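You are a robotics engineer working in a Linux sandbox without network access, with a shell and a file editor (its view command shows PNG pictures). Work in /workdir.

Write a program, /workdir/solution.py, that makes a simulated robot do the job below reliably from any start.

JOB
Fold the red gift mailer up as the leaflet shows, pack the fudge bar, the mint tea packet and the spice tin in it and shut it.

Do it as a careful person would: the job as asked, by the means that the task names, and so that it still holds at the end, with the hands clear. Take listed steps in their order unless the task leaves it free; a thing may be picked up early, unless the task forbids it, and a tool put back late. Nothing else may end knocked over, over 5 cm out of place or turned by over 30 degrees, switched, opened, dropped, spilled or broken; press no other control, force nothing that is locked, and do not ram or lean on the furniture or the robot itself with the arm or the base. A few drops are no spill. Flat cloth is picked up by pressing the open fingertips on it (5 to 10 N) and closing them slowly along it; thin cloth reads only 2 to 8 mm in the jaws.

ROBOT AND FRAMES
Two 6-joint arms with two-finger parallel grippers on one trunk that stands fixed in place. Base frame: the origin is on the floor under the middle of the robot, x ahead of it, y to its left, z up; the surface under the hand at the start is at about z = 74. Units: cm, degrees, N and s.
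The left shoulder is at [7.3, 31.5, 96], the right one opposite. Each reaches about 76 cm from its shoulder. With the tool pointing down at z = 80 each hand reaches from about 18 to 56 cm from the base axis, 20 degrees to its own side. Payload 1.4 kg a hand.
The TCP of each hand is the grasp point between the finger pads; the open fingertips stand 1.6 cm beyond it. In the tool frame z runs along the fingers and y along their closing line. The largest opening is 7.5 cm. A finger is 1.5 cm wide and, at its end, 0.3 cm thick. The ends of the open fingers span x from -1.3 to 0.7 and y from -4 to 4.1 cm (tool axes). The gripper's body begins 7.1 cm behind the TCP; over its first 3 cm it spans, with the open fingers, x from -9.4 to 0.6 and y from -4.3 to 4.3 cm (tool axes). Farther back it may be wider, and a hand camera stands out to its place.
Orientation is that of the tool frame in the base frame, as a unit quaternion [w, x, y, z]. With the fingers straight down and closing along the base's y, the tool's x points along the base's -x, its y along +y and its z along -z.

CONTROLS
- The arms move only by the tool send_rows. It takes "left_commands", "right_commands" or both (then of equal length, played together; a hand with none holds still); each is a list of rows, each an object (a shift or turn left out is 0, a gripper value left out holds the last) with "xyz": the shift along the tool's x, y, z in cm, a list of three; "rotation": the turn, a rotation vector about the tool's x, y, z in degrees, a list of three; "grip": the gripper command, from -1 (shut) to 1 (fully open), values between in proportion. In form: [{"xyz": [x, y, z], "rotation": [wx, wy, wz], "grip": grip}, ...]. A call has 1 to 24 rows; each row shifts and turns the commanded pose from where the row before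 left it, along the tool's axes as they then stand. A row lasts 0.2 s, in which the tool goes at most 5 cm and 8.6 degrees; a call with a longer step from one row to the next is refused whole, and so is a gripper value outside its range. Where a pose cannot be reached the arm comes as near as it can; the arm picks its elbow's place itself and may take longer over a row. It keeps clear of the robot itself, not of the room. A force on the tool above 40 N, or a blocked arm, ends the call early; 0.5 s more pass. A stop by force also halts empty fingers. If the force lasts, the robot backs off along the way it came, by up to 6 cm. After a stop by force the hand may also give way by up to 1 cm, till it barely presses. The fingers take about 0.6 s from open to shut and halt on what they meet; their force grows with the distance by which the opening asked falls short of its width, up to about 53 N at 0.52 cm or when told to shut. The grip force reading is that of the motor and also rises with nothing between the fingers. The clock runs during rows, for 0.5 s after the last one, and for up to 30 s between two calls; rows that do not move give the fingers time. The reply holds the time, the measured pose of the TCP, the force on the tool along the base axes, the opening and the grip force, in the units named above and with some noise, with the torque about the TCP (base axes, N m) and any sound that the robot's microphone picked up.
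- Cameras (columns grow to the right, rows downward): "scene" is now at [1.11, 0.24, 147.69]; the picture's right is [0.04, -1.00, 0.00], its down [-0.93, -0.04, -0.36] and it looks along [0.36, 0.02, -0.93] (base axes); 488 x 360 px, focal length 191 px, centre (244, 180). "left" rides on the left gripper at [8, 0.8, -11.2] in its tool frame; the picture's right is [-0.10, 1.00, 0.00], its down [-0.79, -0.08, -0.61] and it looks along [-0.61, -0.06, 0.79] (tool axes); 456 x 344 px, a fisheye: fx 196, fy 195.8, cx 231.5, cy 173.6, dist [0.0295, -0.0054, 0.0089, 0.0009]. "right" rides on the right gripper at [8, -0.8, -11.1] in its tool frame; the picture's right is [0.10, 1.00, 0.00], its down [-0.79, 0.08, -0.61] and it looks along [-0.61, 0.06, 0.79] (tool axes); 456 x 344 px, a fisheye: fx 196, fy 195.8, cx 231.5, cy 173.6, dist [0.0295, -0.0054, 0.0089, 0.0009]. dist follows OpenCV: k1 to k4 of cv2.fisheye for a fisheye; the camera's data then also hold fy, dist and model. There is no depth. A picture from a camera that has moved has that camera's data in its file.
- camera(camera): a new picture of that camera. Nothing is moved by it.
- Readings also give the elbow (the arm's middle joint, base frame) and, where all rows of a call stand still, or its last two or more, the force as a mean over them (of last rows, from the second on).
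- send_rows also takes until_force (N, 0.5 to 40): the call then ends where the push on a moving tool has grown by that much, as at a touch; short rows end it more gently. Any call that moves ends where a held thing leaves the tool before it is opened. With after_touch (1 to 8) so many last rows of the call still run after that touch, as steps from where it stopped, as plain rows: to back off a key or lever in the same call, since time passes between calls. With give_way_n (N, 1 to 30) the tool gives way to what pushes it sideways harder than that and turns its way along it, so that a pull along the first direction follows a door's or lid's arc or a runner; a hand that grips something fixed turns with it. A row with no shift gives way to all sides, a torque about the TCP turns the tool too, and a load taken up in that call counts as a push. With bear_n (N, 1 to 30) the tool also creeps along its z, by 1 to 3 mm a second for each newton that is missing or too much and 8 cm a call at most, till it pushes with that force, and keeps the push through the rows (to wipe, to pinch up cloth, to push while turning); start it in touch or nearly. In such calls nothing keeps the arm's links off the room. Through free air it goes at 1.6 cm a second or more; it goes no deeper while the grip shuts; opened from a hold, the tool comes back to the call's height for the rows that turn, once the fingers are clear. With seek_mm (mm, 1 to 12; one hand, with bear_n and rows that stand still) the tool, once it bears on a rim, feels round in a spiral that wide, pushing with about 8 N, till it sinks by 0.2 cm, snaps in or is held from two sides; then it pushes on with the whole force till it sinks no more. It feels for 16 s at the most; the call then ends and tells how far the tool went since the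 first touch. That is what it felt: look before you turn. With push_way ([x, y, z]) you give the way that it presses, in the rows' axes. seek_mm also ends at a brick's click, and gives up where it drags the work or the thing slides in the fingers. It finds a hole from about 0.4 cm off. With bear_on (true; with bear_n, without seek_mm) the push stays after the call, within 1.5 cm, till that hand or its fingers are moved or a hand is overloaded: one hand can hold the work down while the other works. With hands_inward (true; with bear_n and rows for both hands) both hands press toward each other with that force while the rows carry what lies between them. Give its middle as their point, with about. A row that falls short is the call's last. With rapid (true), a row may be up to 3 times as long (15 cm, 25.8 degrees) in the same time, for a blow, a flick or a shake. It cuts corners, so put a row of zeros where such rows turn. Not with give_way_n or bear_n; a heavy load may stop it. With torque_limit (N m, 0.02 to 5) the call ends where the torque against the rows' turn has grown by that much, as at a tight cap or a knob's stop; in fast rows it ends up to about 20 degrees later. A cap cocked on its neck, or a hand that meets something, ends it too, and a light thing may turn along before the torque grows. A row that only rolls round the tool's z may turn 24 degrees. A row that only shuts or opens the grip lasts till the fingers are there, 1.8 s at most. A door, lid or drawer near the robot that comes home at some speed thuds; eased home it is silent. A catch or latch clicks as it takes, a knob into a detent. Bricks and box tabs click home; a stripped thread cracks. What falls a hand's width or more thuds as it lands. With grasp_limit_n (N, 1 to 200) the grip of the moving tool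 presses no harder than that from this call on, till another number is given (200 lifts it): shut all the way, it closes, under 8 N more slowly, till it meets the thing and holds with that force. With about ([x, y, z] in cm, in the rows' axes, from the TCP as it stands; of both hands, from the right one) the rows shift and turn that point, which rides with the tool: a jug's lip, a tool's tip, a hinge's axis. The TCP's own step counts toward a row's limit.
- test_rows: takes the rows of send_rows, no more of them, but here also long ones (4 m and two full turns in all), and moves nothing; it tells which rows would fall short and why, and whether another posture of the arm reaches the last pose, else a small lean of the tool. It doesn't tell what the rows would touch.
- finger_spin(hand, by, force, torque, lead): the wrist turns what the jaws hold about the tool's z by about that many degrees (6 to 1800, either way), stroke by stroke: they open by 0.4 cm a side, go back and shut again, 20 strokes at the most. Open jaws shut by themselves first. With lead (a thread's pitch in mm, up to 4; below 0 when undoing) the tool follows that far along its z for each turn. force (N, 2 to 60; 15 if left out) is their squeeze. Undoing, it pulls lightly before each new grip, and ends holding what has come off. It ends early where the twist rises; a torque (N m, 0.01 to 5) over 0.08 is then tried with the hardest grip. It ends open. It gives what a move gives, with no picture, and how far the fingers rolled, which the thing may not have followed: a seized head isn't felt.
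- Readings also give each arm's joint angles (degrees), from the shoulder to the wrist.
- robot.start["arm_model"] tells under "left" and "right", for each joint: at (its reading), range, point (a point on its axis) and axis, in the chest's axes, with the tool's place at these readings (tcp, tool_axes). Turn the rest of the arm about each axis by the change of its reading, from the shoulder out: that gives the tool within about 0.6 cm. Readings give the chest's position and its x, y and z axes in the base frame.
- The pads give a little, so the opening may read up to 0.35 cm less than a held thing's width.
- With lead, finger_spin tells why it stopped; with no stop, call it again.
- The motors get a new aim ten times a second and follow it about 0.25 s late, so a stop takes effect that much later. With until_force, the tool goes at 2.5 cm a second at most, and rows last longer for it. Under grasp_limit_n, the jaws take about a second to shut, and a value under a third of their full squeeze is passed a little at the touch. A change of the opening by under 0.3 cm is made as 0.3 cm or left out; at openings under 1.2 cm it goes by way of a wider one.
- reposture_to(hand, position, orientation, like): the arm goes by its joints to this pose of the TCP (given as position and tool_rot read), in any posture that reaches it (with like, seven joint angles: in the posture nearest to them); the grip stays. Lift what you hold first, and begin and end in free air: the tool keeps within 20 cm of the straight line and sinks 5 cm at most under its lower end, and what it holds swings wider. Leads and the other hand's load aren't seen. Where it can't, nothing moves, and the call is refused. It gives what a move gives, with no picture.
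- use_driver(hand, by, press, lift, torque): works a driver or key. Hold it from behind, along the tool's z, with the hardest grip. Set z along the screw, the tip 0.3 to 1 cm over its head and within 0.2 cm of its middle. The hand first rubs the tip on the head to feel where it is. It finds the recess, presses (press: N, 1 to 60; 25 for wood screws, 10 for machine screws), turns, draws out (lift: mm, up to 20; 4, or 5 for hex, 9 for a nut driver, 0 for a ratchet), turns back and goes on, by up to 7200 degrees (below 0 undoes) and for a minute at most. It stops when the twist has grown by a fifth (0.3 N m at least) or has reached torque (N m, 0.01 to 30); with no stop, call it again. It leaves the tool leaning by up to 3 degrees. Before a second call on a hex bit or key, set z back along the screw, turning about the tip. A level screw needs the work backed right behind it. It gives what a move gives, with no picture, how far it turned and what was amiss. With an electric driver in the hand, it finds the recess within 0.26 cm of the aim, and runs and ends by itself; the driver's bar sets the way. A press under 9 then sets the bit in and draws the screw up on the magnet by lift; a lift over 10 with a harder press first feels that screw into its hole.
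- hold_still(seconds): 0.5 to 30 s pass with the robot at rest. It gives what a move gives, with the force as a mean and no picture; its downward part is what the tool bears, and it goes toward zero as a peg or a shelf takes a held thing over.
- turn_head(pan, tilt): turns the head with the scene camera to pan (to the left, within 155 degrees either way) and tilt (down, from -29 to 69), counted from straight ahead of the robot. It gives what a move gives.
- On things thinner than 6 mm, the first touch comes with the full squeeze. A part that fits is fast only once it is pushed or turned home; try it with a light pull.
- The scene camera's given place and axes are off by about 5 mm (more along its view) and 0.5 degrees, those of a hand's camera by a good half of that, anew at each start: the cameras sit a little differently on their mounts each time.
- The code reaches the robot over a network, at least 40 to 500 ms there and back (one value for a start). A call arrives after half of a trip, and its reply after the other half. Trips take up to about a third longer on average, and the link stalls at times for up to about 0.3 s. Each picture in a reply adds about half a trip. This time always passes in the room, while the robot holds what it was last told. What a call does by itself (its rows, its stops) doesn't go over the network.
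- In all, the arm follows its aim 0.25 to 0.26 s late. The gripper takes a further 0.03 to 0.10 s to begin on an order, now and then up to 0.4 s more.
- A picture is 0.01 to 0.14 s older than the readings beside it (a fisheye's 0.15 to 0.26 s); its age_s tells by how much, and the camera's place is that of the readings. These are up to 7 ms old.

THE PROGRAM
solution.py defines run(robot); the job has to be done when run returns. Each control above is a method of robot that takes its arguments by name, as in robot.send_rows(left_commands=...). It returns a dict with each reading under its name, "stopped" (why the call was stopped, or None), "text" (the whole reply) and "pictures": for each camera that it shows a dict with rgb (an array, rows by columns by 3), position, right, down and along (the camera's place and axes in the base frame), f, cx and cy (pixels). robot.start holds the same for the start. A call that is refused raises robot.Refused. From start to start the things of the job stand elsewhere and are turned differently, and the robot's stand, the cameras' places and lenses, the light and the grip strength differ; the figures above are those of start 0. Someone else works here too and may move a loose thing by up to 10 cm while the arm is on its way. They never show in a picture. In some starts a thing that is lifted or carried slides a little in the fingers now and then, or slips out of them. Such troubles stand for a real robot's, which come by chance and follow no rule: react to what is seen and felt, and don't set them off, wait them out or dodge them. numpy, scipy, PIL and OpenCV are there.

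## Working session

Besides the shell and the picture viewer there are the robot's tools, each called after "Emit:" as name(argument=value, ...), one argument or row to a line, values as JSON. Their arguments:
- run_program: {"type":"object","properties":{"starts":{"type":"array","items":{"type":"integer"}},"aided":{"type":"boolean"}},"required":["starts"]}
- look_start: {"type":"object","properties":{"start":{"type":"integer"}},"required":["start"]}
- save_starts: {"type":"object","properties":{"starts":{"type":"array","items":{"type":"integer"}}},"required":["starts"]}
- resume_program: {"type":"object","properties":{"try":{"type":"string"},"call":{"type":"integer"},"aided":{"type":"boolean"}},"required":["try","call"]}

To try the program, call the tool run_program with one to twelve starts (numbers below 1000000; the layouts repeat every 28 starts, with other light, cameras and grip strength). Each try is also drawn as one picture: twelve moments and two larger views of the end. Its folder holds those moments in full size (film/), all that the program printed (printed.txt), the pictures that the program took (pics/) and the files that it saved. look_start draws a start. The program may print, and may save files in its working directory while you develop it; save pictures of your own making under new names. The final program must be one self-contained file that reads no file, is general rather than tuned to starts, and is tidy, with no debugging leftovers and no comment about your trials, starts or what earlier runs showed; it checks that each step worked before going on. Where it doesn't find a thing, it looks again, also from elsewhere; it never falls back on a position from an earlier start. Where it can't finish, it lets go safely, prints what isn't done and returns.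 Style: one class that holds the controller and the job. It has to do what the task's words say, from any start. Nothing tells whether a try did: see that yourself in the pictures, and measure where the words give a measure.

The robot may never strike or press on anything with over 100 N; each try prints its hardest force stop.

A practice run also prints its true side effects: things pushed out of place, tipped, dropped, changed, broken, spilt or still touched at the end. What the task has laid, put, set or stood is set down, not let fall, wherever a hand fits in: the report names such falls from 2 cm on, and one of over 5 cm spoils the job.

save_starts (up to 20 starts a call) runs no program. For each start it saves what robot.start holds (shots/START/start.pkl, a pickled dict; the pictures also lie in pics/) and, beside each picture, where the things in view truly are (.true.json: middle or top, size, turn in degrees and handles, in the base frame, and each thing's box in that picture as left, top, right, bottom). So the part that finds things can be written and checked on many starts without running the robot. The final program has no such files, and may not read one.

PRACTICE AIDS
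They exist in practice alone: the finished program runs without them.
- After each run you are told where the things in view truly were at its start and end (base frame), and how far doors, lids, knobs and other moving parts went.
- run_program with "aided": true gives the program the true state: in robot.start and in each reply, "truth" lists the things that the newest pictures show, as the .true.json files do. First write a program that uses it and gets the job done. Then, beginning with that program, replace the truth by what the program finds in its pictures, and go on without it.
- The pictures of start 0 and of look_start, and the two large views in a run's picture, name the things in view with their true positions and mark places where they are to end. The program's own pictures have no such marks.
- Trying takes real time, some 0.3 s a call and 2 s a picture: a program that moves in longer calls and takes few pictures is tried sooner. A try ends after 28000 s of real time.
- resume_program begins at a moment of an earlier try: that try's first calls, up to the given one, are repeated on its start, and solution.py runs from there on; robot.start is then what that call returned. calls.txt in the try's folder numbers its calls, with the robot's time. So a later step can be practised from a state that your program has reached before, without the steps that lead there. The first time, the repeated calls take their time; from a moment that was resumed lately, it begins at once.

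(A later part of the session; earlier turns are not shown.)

View /workdir/runs/062_start12/film.png

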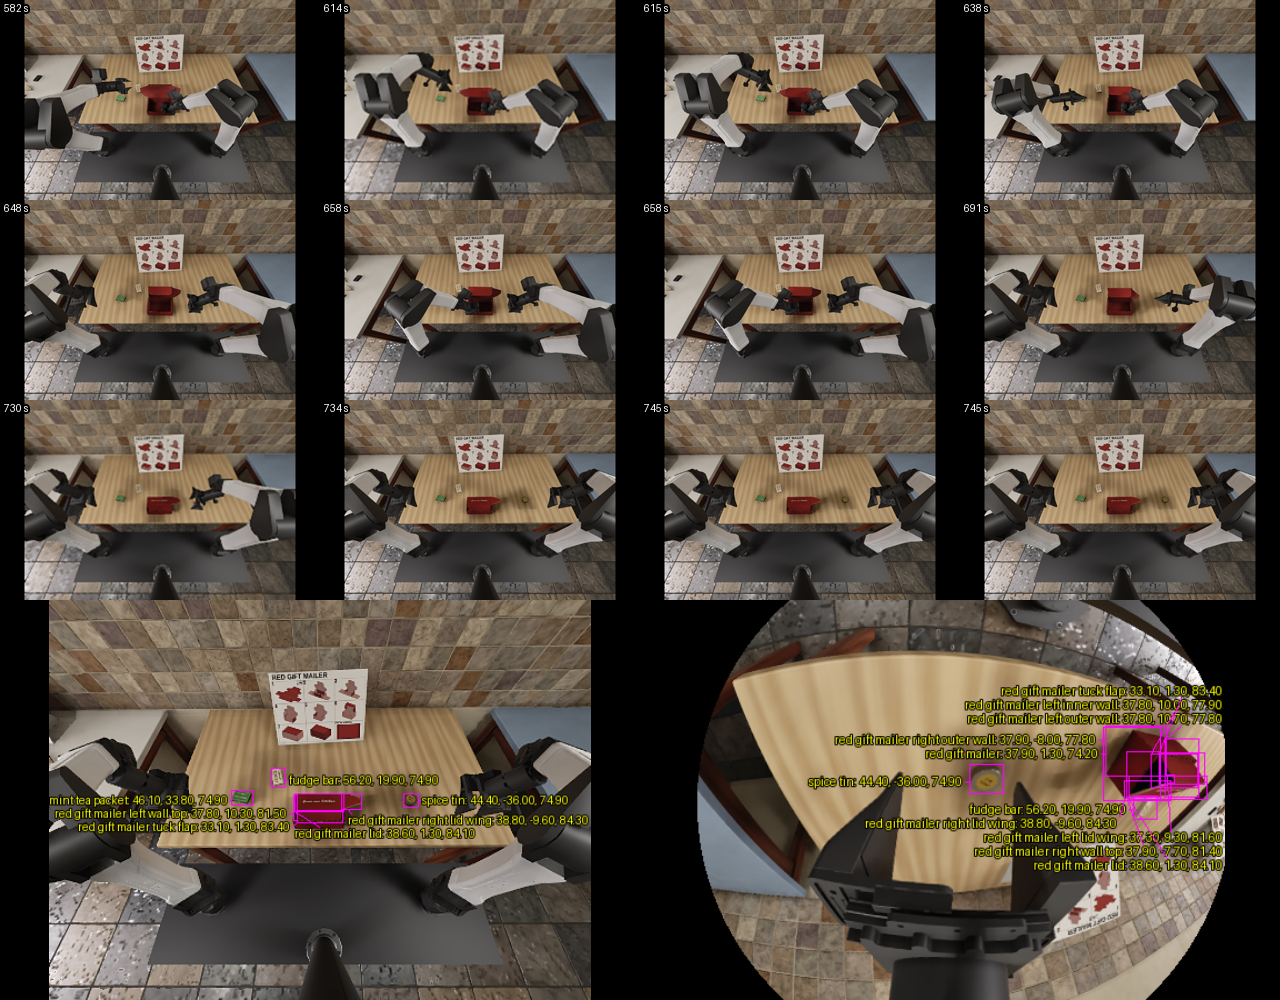

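```bash
cd /workdir; wc -l src/*.py dev/*.py; cat src/00_head.py
```

```text
   157 src/00_head.py
   180 src/10_arm.py
   305 src/20_see.py
    79 src/30_start.py
   263 src/40_fold.py
   113 src/60_shut.py
    45 dev/bot0.py
    98 dev/bot1.py
    11 dev/brief.py
    55 dev/c1.py
     6 dev/c2.py
    39 dev/c3.py
    41 dev/c4.py
    57 dev/clr.py
     6 dev/d1.py
    12 dev/d2.py
    90 dev/dbg.py
    44 dev/dry.py
    15 dev/exp.py
    24 dev/f1.py
    15 dev/h1.py
    15 dev/h2.py
    38 dev/kin.py
    10 dev/mont.py
    12 dev/ov.py
    16 dev/r1.py
  1097 dev/sol.py
     7 dev/t1.py
    13 dev/t2.py
    24 dev/t3.py
    16 dev/tr.py
    22 dev/vis0.py
  2925 total
"""Folds the red gift mailer, packs the three treats in it and shuts it.

Lengths are in cm, forces in N and angles in degrees (joints in radians). The mailer's frame has its
origin under the middle of the base, x to the right and y toward the lid. Moves are written for the
right hand and mirrored for the left one.
"""
import re

import cv2
import numpy as np
from scipy.ndimage import gaussian_filter1d, map_coordinates
from scipy.spatial.transform import Rotation

HANDS = ('left', 'right')
SIDE = {'left': -1, 'right': 1}
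OTHER = {'left': 'right', 'right': 'left'}
TABLE = 74.0
CARD = 0.3
UP = np.array([0., 0., 1.])

# The six moving joints: servo stiffness (N cm / rad), friction band, sag, backlash and give under load.
JOINTS = [0, 1, 3, 4, 5, 6]
STIFFNESS = np.array([8000, 8000, 8000, 1050, 1050, 1050.])
FRICTION = np.radians([0.32, 0.46, 0.36, 0.45, 0.62, 0.5])
LOAD_FRICTION = 0.13
SAG = np.radians([0, -0.1, -0.25, 0.1, 0, 0])
BACKLASH = np.radians([0.16, 0.06, 0.03, 0.04, 0.08, 0.05])
GIVE = np.radians([0.05, 0.04, 0.08, 0.5, 0.5, 0.5]) / 100
TIP = np.array([-0.05, 0, 1.6])
NOSE = np.array([0.4, 0, 1.5])
NEAR_PAD = np.array([0.2, 3.75, 1.55])
FAR_PAD = np.array([0.6, -3.75, 1.55])

# Panels: name -> (parent, a point of the crease, its axis, outline on the flat blank).
def _mirrored(points):
    return [(-x, y) for x, y in reversed(points)]


def _whole(half):
    return half + _mirrored(half)


PANELS = {
    'base': (None, None, None, _whole([(9.33, -5.65), (9.33, 5.65)])),
    'front': ('base', (0, -5.65), (-1, 0), _whole([(.4, -12.03), (.87, -12.45), (1, -12.95), (9, -12.95), (9, -5.65)])),
    'back': ('base', (0, 5.65), (1, 0), _whole([(9, 5.65), (9, 12.95)])),
    'lid': ('back', (0, 12.95), (1, 0), _whole([(8.19, 12.95), (8.19, 23.91)])),
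    'flap': ('lid', (0, 23.91), (1, 0), _whole([(7.48, 23.91), (7.48, 28.4), (7.27, 29.3), (6.8, 29.95), (6.15, 30.42),
                                               (5.3, 30.58)])),
}
_EAR = [(9, 5.85), (13.7, 5.85), (14.05, 6.2), (14.05, 11.08), (11.6, 12.52), (9, 12.7)]
for _hand, _s in SIDE.items():
    for _name, _parent, _x, _outline in (
            ('front ear', 'front', 9, [(x, -y) for x, y in reversed(_EAR)]),
            ('back ear', 'back', 9, _EAR),
            ('wing', 'lid', 8.19, [(8.19, 13.15), (10, 13.63), (11.75, 14.88), (13.3, 16.55), (14.34, 17.95),
                                   (14.34, 21.18), (8.19, 23.38)]),
            ('outer', 'base', 9.33, [(9.33, -5.76), (16.63, -5.76), (16.63, 5.76), (9.33, 5.76)]),
            ('top', _hand + ' outer', 16.63, [(16.63, -5.35), (17.31, -5.33), (17.31, 5.33), (16.63, 5.35)]),
            ('inner', _hand + ' top', 17.31, [(17.31, -5.33), (24.2, -5.05), (24.2, 5.05), (17.31, 5.33)])):
        PANELS[f'{_hand} {_name}'] = (_parent, (_s * _x, 0), (0, -_s), _outline if _s > 0 else _mirrored(_outline))
NAMES = list(PANELS)

# Edges of an open finger that its own camera sees against the table (tool frame, the finger at +y).
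FINGER_EDGES = [[(0.7, 4.01, 1.2), (0.7, 4.4, -1.0)], [(0.7, 4.76, -2.0), (0.7, 5.89, -4.7)],
                [(-0.2, 3.75, 1.56), (-0.7, 3.75, 1.31)], [(-1.37, 3.75, 0.6), (-3.17, 3.75, -2.2)]]

# Layout of the estimate: mailer pose, crease angles, and the errors of the arms and the cameras.
POSE = slice(0, 6)
CREASE = {name: 5 + i for i, name in enumerate(NAMES) if i}
OFFSET = {'left': slice(22, 28), 'right': slice(28, 34)}
MOUNT = {'left': slice(34, 40), 'right': slice(40, 46), 'scene': slice(46, 52)}
LENS = {'left': 52, 'right': 53, 'scene': 54}
SIZE = 55


class Trouble(Exception):
    """A step can't go on as planned."""


def unit(v):
    v = np.asarray(v, float)
    return v / (np.linalg.norm(v, axis=-1, keepdims=True) + 1e-12)


def cross(a, b):
    return np.stack([a[..., 1] * b[..., 2] - a[..., 2] * b[..., 1], a[..., 2] * b[..., 0] - a[..., 0] * b[..., 2],
                     a[..., 0] * b[..., 1] - a[..., 1] * b[..., 0]], -1)


def turn(v):
    """Rotation matrix of a rotation vector in radians."""
    return cv2.Rodrigues(np.asarray(v, float))[0]


def turn_of(matrix):
    return Rotation.from_matrix(matrix).as_rotvec()


def about(axis, degrees):
    return turn(np.radians(degrees) * np.asarray(axis, float))


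def heading(degrees):
    return np.array([np.cos(np.radians(degrees)), np.sin(np.radians(degrees)), 0.])


def aim(camera, out=0., back=0.):
    """Fingers down with the camera toward an azimuth, then the wrist leaned toward +x (out) and +y (back)."""
    x = heading(camera)
    return about((-1, 0, 0), back) @ about((0, 1, 0), out) @ np.column_stack([x, cross(-UP, x), -UP])


def bent(panel, point, **angles):
    """Place and axes of a point of the flat blank's right half, with creases folded by some degrees."""
    name = panel if panel in PANELS else 'right ' + panel.replace('_', ' ')
    point, axes = np.asarray(point, float), np.eye(3)
    while name != 'base':
        parent, pivot, axis, _ = PANELS[name]
        rot = about([*axis, 0], angles.get(name.replace('right ', '').replace(' ', '_'), 0))
        pivot = np.array([*pivot, CARD / 2])
        point, axes, name = pivot + rot @ (point - pivot), rot @ axes, parent
    return point, axes


def sample(image, pixels):
    return map_coordinates(image, [pixels[..., 1], pixels[..., 0]], order=1, mode='nearest')


class MailerJob:
    def __init__(self, robot):
        self.robot = robot
        self.reading = robot.start
        chest = np.array(robot.start['chest position'], float)
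        self.arms = {}
        for hand in HANDS:
            model = robot.start['arm_model'][hand]
            self.arms[hand] = dict(
                at=np.radians(model['at'])[JOINTS], limits=np.radians(model['range'])[JOINTS],
                points=np.array(model['point'])[JOINTS] + chest, axes=unit(np.array(model['axis'])[JOINTS]),
                tcp=np.array(model['tcp']) + chest, tool=Rotation.from_matrix(np.array(model['tool_axes']).T).as_matrix())
        self.x = np.zeros(SIZE)
        spread = np.zeros(SIZE)
        spread[:22] = 1e-3
        for hand in HANDS:
            spread[OFFSET[hand]] = np.radians([.6, .5, .5, 2, 2, 2])
            spread[MOUNT[hand]] = [.3] * 3 + [.007] * 3
        spread[MOUNT['scene']] = [.6] * 3 + [.01] * 3
        spread[list(LENS.values())] = .005
        self.cov = np.diag(spread ** 2)
        self.drift = {hand: np.zeros(6) for hand in HANDS}
        self.last_way = {hand: np.zeros(6) for hand in HANDS}
        self.commanded, self.goal, self.force, self.pinned = {}, {}, {}, {}
        for hand in HANDS:
            self.settle(hand)
        self.build_model()
```

```bash
cd /workdir; cat src/10_arm.py
```

```text
    # ---------------------------------------------------------------- arms

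    def chain(self, hand, q):
        """Tool position and axes, and the joints' points and axes, at joint angles q."""
        arm = self.arms[hand]
        rot, shift, points, axes = np.eye(3), np.zeros(3), np.empty((6, 3)), np.empty((6, 3))
        for i in range(6):
            points[i], axes[i] = rot @ arm['points'][i] + shift, rot @ arm['axes'][i]
            rot = rot @ turn(arm['axes'][i] * (q[i] - arm['at'][i]))
            shift = points[i] - rot @ arm['points'][i]
        return rot @ arm['tcp'] + shift, rot @ arm['tool'], points, axes

    def solve(self, hand, position, rot, q):
        """Joint angles near q for a tool pose, and how far they miss it."""
        limits = self.arms[hand]['limits']
        for _ in range(40):
            p, r, points, axes = self.chain(hand, q)
            miss = np.r_[position - p, 20 * turn_of(rot @ r.T)]
            if np.abs(miss).max() < 3e-3:
                break
            jac = np.hstack([cross(axes, p - points), 20 * axes])
            step = np.linalg.solve(jac @ jac.T + .5 * np.eye(6), jac @ miss)
            q = np.clip(q + step * min(1, .4 / np.abs(step).max()), limits[:, 0] + .01, limits[:, 1] - .01)
        return q, np.abs(miss).max()

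    def read_pose(self, hand):
        w, x, y, z = self.reading[hand + '_tool_rot']
        return np.array(self.reading[hand + '_position'], float), Rotation.from_quat([x, y, z, w]).as_matrix()

    def read_joints(self, hand):
        return self.solve(hand, *self.read_pose(hand), np.radians(self.reading[hand + '_joint angles'])[JOINTS])[0]

    def weight(self, hand, q):
        """The torque of the arm's own weight on its joints."""
        p, rot, points, axes = self.chain(hand, q)
        masses = [(points[1:3].mean(0), 14, 1), (points[2:4].mean(0), 10, 2), (points[3:5].mean(0), 4, 3),
                  (p + rot @ [-3, 0, -12], 10, 5)]
        return sum((np.arange(6) <= last) * cross(axes, at - points)[:, 2] * -weight for at, weight, last in masses)

    def bend(self, hand, q):
        """What backlash and the arm's own weight add to the joint angles that the motors read."""
        return GIVE * (self.weight(hand, q) - [0, 780, 440, 37, 0, 0]) - BACKLASH * self.last_way[hand]

    def joint_error(self, hand, q):
        return self.x[OFFSET[hand]] + self.drift[hand] + self.bend(hand, q)

    def joints(self, hand):
        q = self.read_joints(hand)
        return q + self.joint_error(hand, q)

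    def point(self, hand, offset=TIP):
        """Where a point of the tool truly is."""
        p, rot = self.chain(hand, self.joints(hand))[:2]
        return p + rot @ offset

    def settle(self, hand):
        """Takes the place where the hand is as the start of its next move."""
        self.commanded[hand] = self.read_pose(hand)
        self.goal[hand] = self.joints(hand)
        self.force[hand] = np.zeros(3)

    def route(self, hand, stops, offset=TIP, pace=2.5, grip=None):
        """Rows (joints, grip, force, offset) that lead a tool point straight through stops in the base frame.

        A stop may give: at (the point's place), rot, grip, push (force on the surroundings), pace (cm a row), rows,
        and pad (a new offset on a finger pad, which the jaws then open or close to).
        """
        q, force, rows = self.goal[hand], self.force[hand], []
        p, rot = self.chain(hand, q)[:2]
        p = p + rot @ offset
        for stop in stops:
            p1, rot1, offset1 = np.asarray(stop.get('at', p), float), stop.get('rot', rot), stop.get('pad', offset)
            force1, swing = np.asarray(stop.get('push', (0, 0, 0)), float), turn_of(rot.T @ rot1)
            length = max(np.linalg.norm(p1 - p) / stop.get('pace', pace), np.degrees(np.linalg.norm(swing)) / 5,
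                         abs(offset1[1] - offset[1]) / .3)
            count = max(stop.get('rows', 1), int(np.ceil(length + np.linalg.norm(force1 - force) / 5 - .05)))
            for t in np.arange(1, count + 1) / count:
                r, point = rot @ turn(swing * t), offset + (offset1 - offset) * t
                q, miss = self.solve(hand, p + (p1 - p) * t - r @ point, r, q)
                if miss > .5:
                    raise Trouble(f'the {hand} hand cannot reach {np.round(p1).tolist()}')
                jaws = min(abs(point[1]) / 1.875 - 1, 1) if 'pad' in stop else stop.get('grip', grip)
                rows.append((q, jaws, force + (force1 - force) * t, point))
            p, rot, force, offset = p1, rot1, force1, offset1
        return rows

    def command(self, hand, q, force, offset):
        """The pose to ask for, so that the arm stands at q and exerts a force despite its errors and softness."""
        self.last_way[hand] = np.clip(self.last_way[hand] + (q - self.goal[hand]) / np.radians(.15), -1, 1)
        self.goal[hand], self.force[hand] = q, force
        p, rot, points, axes = self.chain(hand, q)
        torque = cross(axes, p + rot @ offset - points) @ force
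        friction = FRICTION + LOAD_FRICTION * np.abs(self.weight(hand, q) - torque) / STIFFNESS
        q = q - self.joint_error(hand, q) + SAG + friction * self.last_way[hand] + torque * (1 / STIFFNESS + GIVE)
        limits = self.arms[hand]['limits']
        return self.chain(hand, np.clip(q, limits[:, 0] + .01, limits[:, 1] - .01))[:2]

    def play(self, routes, **options):
        """Runs routes of one or both hands in step."""
        targets = []
        for i in range(max(len(rows) for rows in routes.values())):
            rows = {hand: rows[min(i, len(rows) - 1)] for hand, rows in routes.items()}
            targets.append({hand: (*self.command(hand, q, force, offset), grip) for hand, (q, grip, force, offset) in rows.items()})
        self.send(targets, **options)

    def send(self, targets, carrying=False, **options):
        """Commands poses and grips in turn. Card that slips from between the fingers doesn't end the move."""
        while targets:
            commands, reached = {hand + '_commands': [] for hand in targets[0]}, [0]
            while len(reached) <= 24 and reached[-1] < len(targets):
                target = targets[reached[-1]]
                steps = {hand: (self.commanded[hand][1].T @ (p - self.commanded[hand][0]), turn_of(self.commanded[hand][1].T @ rot))
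                         for hand, (p, rot, _) in target.items()}
                parts = 1 + int(max(max(np.linalg.norm(shift) / 4.9, np.degrees(np.linalg.norm(swing)) / 8.4)
                                    for shift, swing in steps.values()))
                for hand, (shift, swing) in steps.items():
                    row = {'xyz': (shift / parts).tolist(), 'rotation': np.degrees(swing / parts).tolist()}
                    if target[hand][2] is not None:
                        row['grip'] = float(target[hand][2])
                    commands[hand + '_commands'].append(row)
                    p, rot = self.commanded[hand]
                    self.commanded[hand] = p + rot @ shift / parts, rot @ turn(swing / parts)
                reached.append(reached[-1] + (parts == 1))
            self.reading = self.robot.send_rows(**commands, **options)
            stopped = self.reading['stopped'] or next((f'{key}: {self.reading[key]}' for key in self.reading if 'out of reach' in key), '')
            row = re.search(r'row (\d+)', stopped)
            if 'left the tool' in stopped and not carrying:
                self.commanded.update({hand: self.read_pose(hand) for hand in targets[0]})
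                targets = targets[min(reached[min(int(row[1]), len(reached) - 1) if row else -1], len(targets) - 1):]
            elif stopped:
                for hand in targets[0]:
                    self.settle(hand)
                raise Trouble(stopped)
            else:
                targets = targets[reached[-1]:]

    def move(self, hand, *stops, offset=TIP, pace=2.5, grip=None, **options):
        """Moves one hand. If the other one pins the mailer, it takes up most of the sideways push."""
        routes, other = {hand: self.route(hand, stops, offset, pace, grip)}, OTHER[hand]
        if other in self.pinned:
            press, point = self.pinned[other]
            routes[other] = [(self.goal[other], None, press - np.clip(.7 * row[2], -4, 4) * [1, 1, 0], point)
                             for row in routes[hand]]
        self.play(routes, **options)

    def set_grip(self, hand, grip, **options):
        self.send([{hand: (*self.commanded[hand], grip)}], **options)

    def posture(self, hand, at, rot, offset=TIP):
        """Joint angles for a tool pose with the elbow up, or None."""
        p = np.asarray(at, float) - rot @ offset
        wrist = p + rot @ [-4.4, 0, -17] - self.arms[hand]['points'][0]
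        for roll in (0, 1.3, -1.3):
            q, miss = self.solve(hand, p, rot, np.array([np.arctan2(wrist[1], wrist[0]), .5, 1.4, .9, 1.57, roll]))
            if miss < .05 and q[2] > .55:
                return q
        return None

    def swing(self, hand, goals, grip=None):
        """Rows that take the arm by its joints through postures, in free air."""
        q, rows = self.goal[hand], []
        for goal in goals:
            poses = [self.chain(hand, q + (goal - q) * t)[:2] for t in np.linspace(0, 1, 6)]
            length = max(max(np.linalg.norm(b[0] - a[0]) / 3.8, np.degrees(np.linalg.norm(turn_of(a[1].T @ b[1]))) / 7)
                         for a, b in zip(poses, poses[1:]))
            count = int(5 * length) + 1
            rows += [(q + (goal - q) * t, grip, np.zeros(3), TIP) for t in np.arange(1, count + 1) / count]
            q = goal
        return rows

    def hand_hulls(self, width):
        """Corner points of the convex parts of a hand in its tool frame."""
        w = width / 2
        finger = np.array([(.8, 0, 1.6), (-.9, 0, 1.6), (.8, .35, 1.6), (-.9, .35, 1.6), (1, .9, -1.3), (-3.4, .9, -1.3),
                           (1.2, 2.4, -5), (1.2, 2.4, -7.2), (1.2, 0, -7.2), (-9.4, 0, -7.2), (-9.4, 2.4, -7.2)]) + [0, w, 0]
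        blocks = [((-9.4, 1.2), (-4.3, 4.3), (-10.1, -6.4)), ((-7.6, -1.2), (-3.2, 3.2), (-22, -10)),
                  ((-1.2, 10.3), (-2.4, 2.4), (-15, -10.5))]
        return [finger, finger * [1, -1, 1]] + [np.array([(x, y, z) for x in xs for y in ys for z in zs], float)
                                                for xs, ys, zs in blocks]
```

```bash
cd /workdir; cat src/20_see.py src/30_start.py
```

```text
    # ---------------------------------------------------------------- the mailer's model

    def build_model(self):
        """Samples the panels' edges, and draws a map that tells the panel at each place of the flat blank."""
        self.panel_map = np.full((1000, 1100), -1, np.int16)
        points, normals, panels = [], [], []
        self.moved_by = np.zeros((len(NAMES), len(NAMES)), bool)
        for i, (name, (parent, _, _, outline)) in enumerate(PANELS.items()):
            outline = np.array(outline, float)
            cv2.fillPoly(self.panel_map, [np.round((outline + [27.5, 16]) * 320 - 8).astype(np.int32)], i, shift=4)
            if parent:
                self.moved_by[i] = self.moved_by[NAMES.index(parent)]
                self.moved_by[i, i] = True
            for a, b in zip(outline, np.roll(outline, -1, 0)):
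                count = int(np.linalg.norm(b - a) / .7)
                along = unit(b - a)
                for t in (np.arange(count) + 1) / (count + 1):
                    points.append([*(a + (b - a) * t), CARD / 2])
                    normals.append([along[1], -along[0], 0])
                    panels.append(i)
        self.edge_points, self.edge_normals, self.edge_panels = np.array(points), np.array(normals), np.array(panels)

    def frame(self, x=None):
        """Origin and axes of the mailer."""
        x = self.x if x is None else x
        return x[:3] + TABLE * UP, turn([x[3], x[4], 0]) @ turn(x[5] * UP)

    def angle(self, name):
        return np.degrees(self.x[CREASE[name]])

    def unfold(self, x):
        """For each panel the map from the flat blank to the base frame, and the twist of its crease."""
        shift, rot = self.frame(x)
        rots, shifts, twists = [rot], [shift], [np.zeros(6)]
        for name in NAMES[1:]:
            parent, pivot, axis, _ = PANELS[name]
            i, pivot, axis = NAMES.index(parent), np.array([*pivot, CARD / 2]), np.array([*axis, 0.])
            at, way = rots[i] @ pivot + shifts[i], rots[i] @ axis
            rots.append(rots[i] @ turn(axis * x[CREASE[name]]))
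            shifts.append(at - rots[-1] @ pivot)
            twists.append(np.r_[way, cross(at, way)])
        return np.array(rots), np.array(shifts), np.array(twists)

    def cast(self, rots, shifts, origin, rays):
        """The nearest panel (-1 for none) that each ray meets, and its distance."""
        starts = np.einsum('kij,ki->kj', rots, origin - shifts)[:, None]
        ways = rays @ rots
        depth = (CARD / 2 - starts[..., 2]) / np.where(np.abs(ways[..., 2]) < 1e-6, 1e-6, ways[..., 2])
        cells = np.clip((starts[..., :2] + depth[..., None] * ways[..., :2] + [27.5, 16]) * 20, 0, [1099, 999]).astype(int)
        hit = (self.panel_map[cells[..., 1], cells[..., 0]] == np.arange(len(NAMES))[:, None]) & (depth > 0)
        depth = np.where(hit, depth, np.inf)
        return np.where(hit.any(0), depth.argmin(0), -1), depth.min(0)

    # ---------------------------------------------------------------- cameras

    def shoot(self, camera):
        """Takes a picture and keeps with it what the fitting needs."""
        view = dict(self.robot.camera(camera=camera)['pictures'][camera], name=camera)
        view['at'] = np.array(view['position'], float)
        view['axes'] = Rotation.from_matrix(np.column_stack([view['right'], view['down'], view['along']])).as_matrix()
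        view['error'] = np.zeros(7)
        view['arms'] = {hand: (self.joints(hand), self.reading[hand + '_gripper_width']) for hand in HANDS}
        if camera in HANDS:
            view['q'] = self.read_joints(camera)
            view['bend'] = self.bend(camera, view['q'])
            p, rot = self.chain(camera, view['q'])[:2]
            view['at'], view['axes'] = (view['at'] - p) @ rot, rot.T @ view['axes']
        return self.develop(view)

    def develop(self, view):
        rgb = cv2.GaussianBlur(view['rgb'].astype(np.float32), (0, 0), .7)
        view['light'] = np.log(rgb.sum(2) + 20)
        view['red'] = rgb[..., 0] - 1.25 * rgb[..., 1]
        view['redness'] = (rgb[..., 0] - rgb[..., 1]) / (rgb[..., 0] + rgb[..., 1] + 10)
        view['clear'] = self.clear_of_robot(view)
        return view

    def place_camera(self, view, x=None):
        """A view's camera pose, the pose of what carries it, and the twists of its mount and of the view's own error."""
        x = self.x if x is None else x
        name = view['name']
        if name in HANDS:
            p, rot, points, axes = self.chain(name, view['q'] + view['bend'] + x[OFFSET[name]] + view['error'][:6])
        else:
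            p, rot = np.zeros(3), np.eye(3)
        mount = x[MOUNT[name]] + (0 if name in HANDS else view['error'][:6])
        at, look = p + rot @ (view['at'] + mount[:3]), rot @ turn(mount[3:]) @ view['axes']
        mount_twists = np.block([[np.zeros((3, 3)), rot.T], [rot.T, cross(at, rot.T)]])
        return at, look, (p, rot), mount_twists, np.hstack([axes, cross(points, axes)]) if name in HANDS else mount_twists

    def project(self, view, local, x=None):
        """Pixels of points given in a camera's own axes."""
        scale = 1 + (self.x if x is None else x)[LENS[view['name']]]
        if view.get('model') == 'fisheye':
            radius = np.hypot(local[..., 0], local[..., 1]) + 1e-9
            theta = np.minimum(np.arctan2(radius, local[..., 2]), 1.5)
            scale = scale * theta * np.polyval([*view['dist'][::-1], 1], theta ** 2) / radius
        else:
            scale = scale / np.maximum(local[..., 2], 1)
        return local[..., :2] * scale[..., None] * [view['f'], view.get('fy', view['f'])] + [view['cx'], view['cy']]

    def pixels(self, view, points):
        at, look = self.place_camera(view)[:2]
        return self.project(view, (points - at) @ look)

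    def clear_of_robot(self, view):
        """Mask of the pixels that neither the arms nor the fisheye's rim hide."""
        height, width = view['rgb'].shape[:2]
        mask = np.zeros((height, width), np.uint8)
        mask[4:-4, 4:-4] = 1
        if view['name'] in HANDS:
            mask &= cv2.circle(np.zeros_like(mask), (width // 2, height // 2), width // 2 - 10, 1, -1)
        at, look = self.place_camera(view)[:2]
        for hand, (q, opening) in view['arms'].items():
            p, rot, points, _ = self.chain(hand, q)
            own = hand == view['name']
            if own:
                p, rot = self.place_camera(view)[2]
            for hull in self.hand_hulls(opening)[:4 if own else 5]:
                local = (p + hull @ rot.T - at) @ look
                local = np.concatenate([local + (local[:, None] - local) * t for t in (0, .25, .5)]).reshape(-1, 3)
                local = local[unit(local)[:, 2] > .15]
                if len(local) > 2:
                    corners = cv2.convexHull(np.round(self.project(view, local)).astype(np.int32))
                    cv2.fillConvexPoly(mask, corners, 0)
                    cv2.polylines(mask, [corners], True, 0, 7)
            for a, b in [] if own else zip(points[1:5], points[2:6]):
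                for local in (np.linspace(a, b, 10) - at) @ look:
                    if unit(local)[2] > .2:
                        radius = view['f'] * 4.8 / max(np.linalg.norm(local), 6)
                        cv2.circle(mask, tuple(int(v) for v in self.project(view, local)), int(radius), 0, -1)
        return mask

    # ---------------------------------------------------------------- fitting the model to pictures

    def visible_edges(self, view, x, rots, shifts):
        """The model's edge points that a view should show: place, panel, pixel, outward normal and kind."""
        at, look = self.place_camera(view, x)[:2]
        rot, panels = rots[self.edge_panels], self.edge_panels
        middle = np.einsum('nij,nj->ni', rot, self.edge_points) + shifts[panels]
        outward, face = np.einsum('nij,nj->ni', rot, self.edge_normals), rot[:, :, 2]
        distance = np.linalg.norm(middle - at, axis=1)
        ray = (middle - at) / distance[:, None]
        slant = (ray * face).sum(1)
        points = middle - face * np.sign(slant)[:, None] * CARD / 2
        across = unit(cross(ray, cross(face, outward)))
        across *= np.sign((across * outward).sum(1))[:, None]
        pixel = self.project(view, (points - at) @ look, x)
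        along = unit(self.project(view, (points + .05 * cross(face, outward) - at) @ look, x) - pixel)
        normal = along[:, ::-1] * [1, -1]
        normal *= np.sign(((self.project(view, (points + .05 * across - at) @ look, x) - pixel) * normal).sum(1))[:, None]
        margin = across * (2.5 / view['f'])
        inside, _ = self.cast(rots, shifts, at, ray - margin)
        outside, behind = self.cast(rots, shifts, at, ray + margin)
        beyond, _ = self.cast(rots, shifts, at, ray + 2 * margin)
        contrast = np.abs((face * rots[outside, :, 2]).sum(1)) < .8
        silhouette = (outside < 0) & (beyond < 0)
        overlap = (outside >= 0) & (outside != panels) & ((behind > distance + 2) | contrast & (behind > distance - 1))
        keep = (inside == panels) & (np.abs(slant) > .12) & (silhouette | overlap) & (((points - at) @ look)[:, 2] > 1)
        for reach in (-3, 3):
            keep &= sample(view['clear'], pixel + reach * normal) > 0
        return points[keep], panels[keep], pixel[keep], normal[keep], silhouette[keep]

    def edge_strength(self, view, pixel, normal, silhouette, steps):
        """How much each place along the normals looks like the edge: red to not red, or a step of light."""
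        places = pixel[:, None] + steps[:, None] * normal[:, None]
        red, light = sample(view['red'], places), sample(view['light'], places)
        inner = sample(view['red'], places - 2.5 * normal[:, None])
        is_red = sample(view['redness'], places - 2.5 * normal[:, None]) > .3
        stays_red = sample(view['redness'], places + 2.5 * normal[:, None]) > .3
        fall = -gaussian_filter1d(red, 1.2, order=1, mode='nearest') * 6 / np.maximum(inner, 15)
        step = np.abs(gaussian_filter1d(light, 1.2, order=1, mode='nearest')) * 30
        strength = np.where(silhouette[:, None], fall * ~stays_red, np.minimum(step, .6 + .1 * step) * stays_red)
        return strength * is_red * (sample(view['clear'], places) > 0)

    def best_step(self, strength, steps, reach):
        """Offset of the likeliest edge along each normal, and its strength."""
        peaks = (strength[:, 1:-1] >= strength[:, :-2]) & (strength[:, 1:-1] >= strength[:, 2:])
        best = (peaks * strength[:, 1:-1] * np.exp(-.5 * (steps[1:-1] / reach) ** 2)).argmax(1) + 1
        before, peak, after = (strength[np.arange(len(best)), best + k] for k in (-1, 0, 1))
        between = np.clip(.5 * (after - before) / np.maximum(2 * peak - before - after, 1e-6), -.5, .5)
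        return steps[best] + .5 * between, peak

    def finger_edges(self, view, x, steps, reach):
        """Matches the open fingers' outlines, which tell how the camera sits on the hand."""
        at, look, (p, rot) = self.place_camera(view, x)[:3]
        points, normals = [], []
        for side in (1, -1):
            for i, (a, b) in enumerate(np.array(FINGER_EDGES) * [1, side, 1]):
                line = p + np.linspace(a, b, 2 + int(np.linalg.norm(b - a) / .5)) @ rot.T
                pixel = self.project(view, (line - at) @ look, x)
                normal = unit(np.gradient(pixel, axis=0))[:, ::-1] * [1, -1]
                points.append(line)
                normals.append(normal * np.sign(normal[:, :1]) * side * (1 if i < 2 else -1))
        points, normal = np.vstack(points), np.vstack(normals)
        places = self.project(view, (points - at) @ look, x)[:, None] + steps[:, None] * normal[:, None]
        rise = gaussian_filter1d(sample(view['rgb'][..., 0].astype(np.float32), places), 1.6, order=1, mode='nearest') / 15
        found, strength = self.best_step(rise, steps, reach)
        return points, normal, found, np.clip(2 * strength - .6, 0, 1)

    def wrenches(self, view, x, points, normal):
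        """How far each edge moves along its normal in the picture, for a twist of its point and for the lens."""
        at, look = self.place_camera(view, x)[:2]
        local = (points - at) @ look
        pixel = self.project(view, local, x)
        pull = np.stack([((self.project(view, local + .01 * row, x) - pixel) * normal).sum(1) for row in look], 1) * 100
        return np.hstack([cross(points, pull), pull]), ((pixel - [view['cx'], view['cy']]) * normal).sum(1)

    def fit(self, views, reaches=(6, 4, 3, 2, 1.5, 1.5), start=None, fingers=False):
        """Fits the estimate to the edges in some views. Gives the state, its covariance and the edges' agreement."""
        x = (self.x if start is None else start).copy()
        size = SIZE + 7 * len(views)
        prior = np.zeros((size, size))
        prior[:SIZE, :SIZE] = np.linalg.inv(self.cov)
        for i, view in enumerate(views):
            spread = np.radians([.12, .12, .15, .25, .25, .3]) if view['name'] in HANDS else [.03] * 3 + [.0005] * 3
            own = np.arange(7) + SIZE + 7 * i
            prior[own, own] = np.r_[spread, .3] ** -2.
            view['error'] = np.zeros(7)
        for reach in reaches:
            steps = np.arange(-2 * reach - 1, 2 * reach + 1.1, .5)
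            rots, shifts, twists = self.unfold(x)
            pose_twists = np.block([[np.zeros((3, 3)), np.eye(3)], [np.eye(3), cross(shifts[0], np.eye(3))]])
            normal_matrix = prior.copy()
            gradient = -prior @ np.concatenate([x - self.x] + [view['error'] for view in views])
            seen, matched = np.zeros(len(NAMES)), np.zeros(len(NAMES))
            for i, view in enumerate(views):
                name, own = view['name'], SIZE + 7 * i
                mount_twists, own_twists = self.place_camera(view, x)[3:]
                points, panels, pixel, normal, silhouette = self.visible_edges(view, x, rots, shifts)
                found, strength = self.best_step(self.edge_strength(view, pixel, normal, silhouette, steps), steps, reach)
                miss = found - view['error'][6] * silhouette
                trust = np.clip(3 * strength - .6, 0, 1) * np.where(silhouette, 1, .3)
                wrench, zoom = self.wrenches(view, x, points, normal)
                jac = np.zeros((len(points), size))
                jac[:, POSE] = wrench @ pose_twists.T
                jac[:, 6:22] = (wrench @ twists.T * self.moved_by[panels])[:, 1:]
                jac[:, MOUNT[name]] = -wrench @ mount_twists.T
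                jac[:, own:own + 6] = -wrench @ own_twists.T
                jac[:, own + 6], jac[:, LENS[name]] = silhouette, zoom
                if name in HANDS:
                    jac[:, OFFSET[name]] = jac[:, own:own + 6]
                np.add.at(seen, panels, np.where(silhouette, 1, .3))
                np.add.at(matched, panels, trust * (np.abs(miss) < 1.5))
                if fingers and name in HANDS:
                    points, normal, finger_miss, finger_trust = self.finger_edges(view, x, steps, reach)
                    wrench, zoom = self.wrenches(view, x, points, normal)
                    more = np.zeros((len(points), size))
                    more[:, MOUNT[name]], more[:, LENS[name]] = -wrench @ mount_twists.T, zoom
                    jac, miss, trust = np.vstack([jac, more]), np.r_[miss, finger_miss], np.r_[trust, finger_trust]
                weight = trust / (1 + (miss / (.6 * reach)) ** 2) ** 2 / max(1, .6 * reach) ** 2
                normal_matrix += (jac.T * weight) @ jac
                gradient += jac.T @ (weight * miss)
            step = np.linalg.solve(normal_matrix, gradient)
            x += step[:SIZE]
            for i, view in enumerate(views):
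                view['error'] = view['error'] + step[SIZE + 7 * i:SIZE + 7 * i + 7]
        return dict(x=x, cov=np.linalg.inv(normal_matrix)[:SIZE, :SIZE], seen=seen, matched=matched,
                    share=matched.sum() / (seen.sum() + 1), errors=[view['error'] for view in views])

    def accept(self, views, result):
        self.x, self.cov = result['x'], result['cov']
        for view, error in zip(views, result['errors']):
            view['error'] = error
            if view['name'] in HANDS:
                self.drift[view['name']] = error[:6]

    def doubt(self, shift=0., creases=None):
        """Widens the estimate: the mailer's place by some cm, and creases by some degrees."""
        self.cov[POSE, POSE] += np.diag(np.square([shift, shift, 0, 0, 0, shift / 12]))
        for name, spread in (creases or {}).items():
            self.cov[CREASE[name], CREASE[name]] += np.radians(spread) ** 2

    def expect(self, spread, **angles):
        """Sets creases to the angles that a move should have left them at."""
        for name, angle in angles.items():
            self.x[CREASE[name]] = np.radians(angle)
        self.doubt(creases=dict.fromkeys(angles, spread))

    def table_grid(self, cell, height=CARD):
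        xs, ys = np.meshgrid(np.arange(5, 95, cell), np.arange(-70, 70, cell))
        return np.stack([xs, ys, np.full_like(xs, TABLE + height)], -1)

    def search(self, view, turns):
        """Slides and turns the mailer's silhouette over the scene picture; gives the state that covers the red best."""
        cell, x = .7, self.x.copy()
        grid = self.table_grid(cell)
        pixel = self.pixels(view, grid)
        red = (np.where(sample(view['redness'], pixel) > .3, 1, -1) * sample(view['clear'], pixel)).astype(np.float32)
        red = cv2.copyMakeBorder(red, 48, 48, 48, 48, cv2.BORDER_CONSTANT, value=0)
        at = self.place_camera(view)[0]
        patch = np.stack([*np.meshgrid(np.arange(-48, 49) * cell, np.arange(-48, 49) * cell), np.zeros((97, 97))], -1)
        rays = unit(patch + [x[0], x[1], TABLE + CARD] - at).reshape(-1, 3)
        best = -np.inf, x
        for change in turns:
            trial = x.copy()
            trial[5] += np.radians(change)
            shape = (self.cast(*self.unfold(trial)[:2], at, rays)[0] >= 0).reshape(97, 97).astype(np.float32)
            scores = cv2.matchTemplate(red, shape, cv2.TM_CCORR)
            row, column = np.unravel_index(scores.argmax(), scores.shape)
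            if scores[row, column] > best[0]:
                trial[:2] = grid[row, column, :2]
                best = scores[row, column], trial
        return best[1]

    # ---------------------------------------------------------------- moves in the mailer's frame

    def ground(self):
        """The mailer's frame as it would lie flat on the table."""
        return np.array([*self.x[:2], TABLE]), turn(self.x[5] * UP)

    def placed(self, hand, stop, frame=None):
        """A stop written for the right hand in the mailer's frame, as one for this hand in the base frame."""
        origin, axes = frame or self.ground()
        axes, stop = axes * [SIDE[hand], 1, 1], dict(stop)
        if 'at' in stop:
            stop['at'] = origin + axes @ np.asarray(stop['at'], float)
        if 'rot' in stop:
            stop['rot'] = axes @ stop['rot'] * [1, SIDE[hand], 1]
        if 'push' in stop:
            stop['push'] = axes @ np.asarray(stop['push'], float)
        if 'pad' in stop:
            stop['pad'] = np.asarray(stop['pad']) * [1, SIDE[hand], 1]
        return stop

    def work(self, hand, *stops, offset=TIP, pace=2.5, grip=None, **options):
        offset = np.asarray(offset) * [1, SIDE[hand], 1]
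        self.move(hand, *[self.placed(hand, stop) for stop in stops], offset=offset, pace=pace, grip=grip, **options)

    def local(self, hand, offset=TIP):
        """Where a tool point is in the mailer's frame, mirrored for the left hand."""
        origin, axes = self.ground()
        return (self.point(hand, np.asarray(offset) * [1, SIDE[hand], 1]) - origin) @ axes * [SIDE[hand], 1, 1]

    def travel(self, hand, *stops, offset=TIP, grip=None, frame=None):
        """Takes a hand by its joints through stops in the mailer's frame."""
        goals = []
        for stop in stops:
            stop = self.placed(hand, stop, frame)
            goals.append(self.posture(hand, stop['at'], stop['rot'], np.asarray(offset) * [1, SIDE[hand], 1]))
            if goals[-1] is None:
                raise Trouble(f"the {hand} hand cannot reach {np.round(stop['at']).tolist()}")
        self.play({hand: self.swing(hand, goals, grip)})

    def square(self, x=0., y=0.):
        """The frame of a mailer that lies at (x, y) with its lid away from the robot."""
        return np.array([x, y, TABLE]), about(UP, -90)

    def park(self, *hands):
        routes = {}
        for hand in hands:
            stop = self.placed(hand, dict(at=(44, 29, 17), rot=aim(-90, 10, -10)), self.square())
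            routes[hand] = self.swing(hand, [self.posture(hand, stop['at'], stop['rot'])], 1)
        self.play(routes)

    # ---------------------------------------------------------------- finding the blank

    def find_blank(self):
        self.park(*HANDS)
        self.reading = self.robot.turn_head(pan=0, tilt=60)
        view = self.shoot('scene')
        self.x[:2] = 42, 0
        self.x = self.search(view, range(0, 360, 4))
        self.doubt(3)
        self.accept([view], self.fit([view]))
        return view

    def calibrate(self, scene):
        """Learns the errors of the arms and the cameras from pictures of the flat blank."""
        origin, axes = self.frame()
        middle = origin + axes @ [0, 5, 0]
        frame = self.square(np.clip(middle[0] - 4, 35, 41), np.clip(middle[1], -8, 8))
        views = [scene]
        for hand in HANDS:
            for at, rot in (((8, 6, 10), aim(0, 40, -20)), ((2, 2, 12), aim(0, 15)), ((3, 8, 10), aim(-90, 0, -15)),
                            ((9, 4, 8), aim(-60, 10, 5)), ((8, 4, 9), aim(-150, 25))):
                self.travel(hand, dict(at=at, rot=rot), frame=frame)
                self.set_grip(hand, None)
                views.append(self.shoot(hand))
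            self.park(hand)
        result = self.fit(views, (14, 12, 10, 8, 6, 5, 4, 3, 3, 2, 2, 1.5, 1.5, 1.5), fingers=True)
        self.accept(views, result)
        return views, result
```

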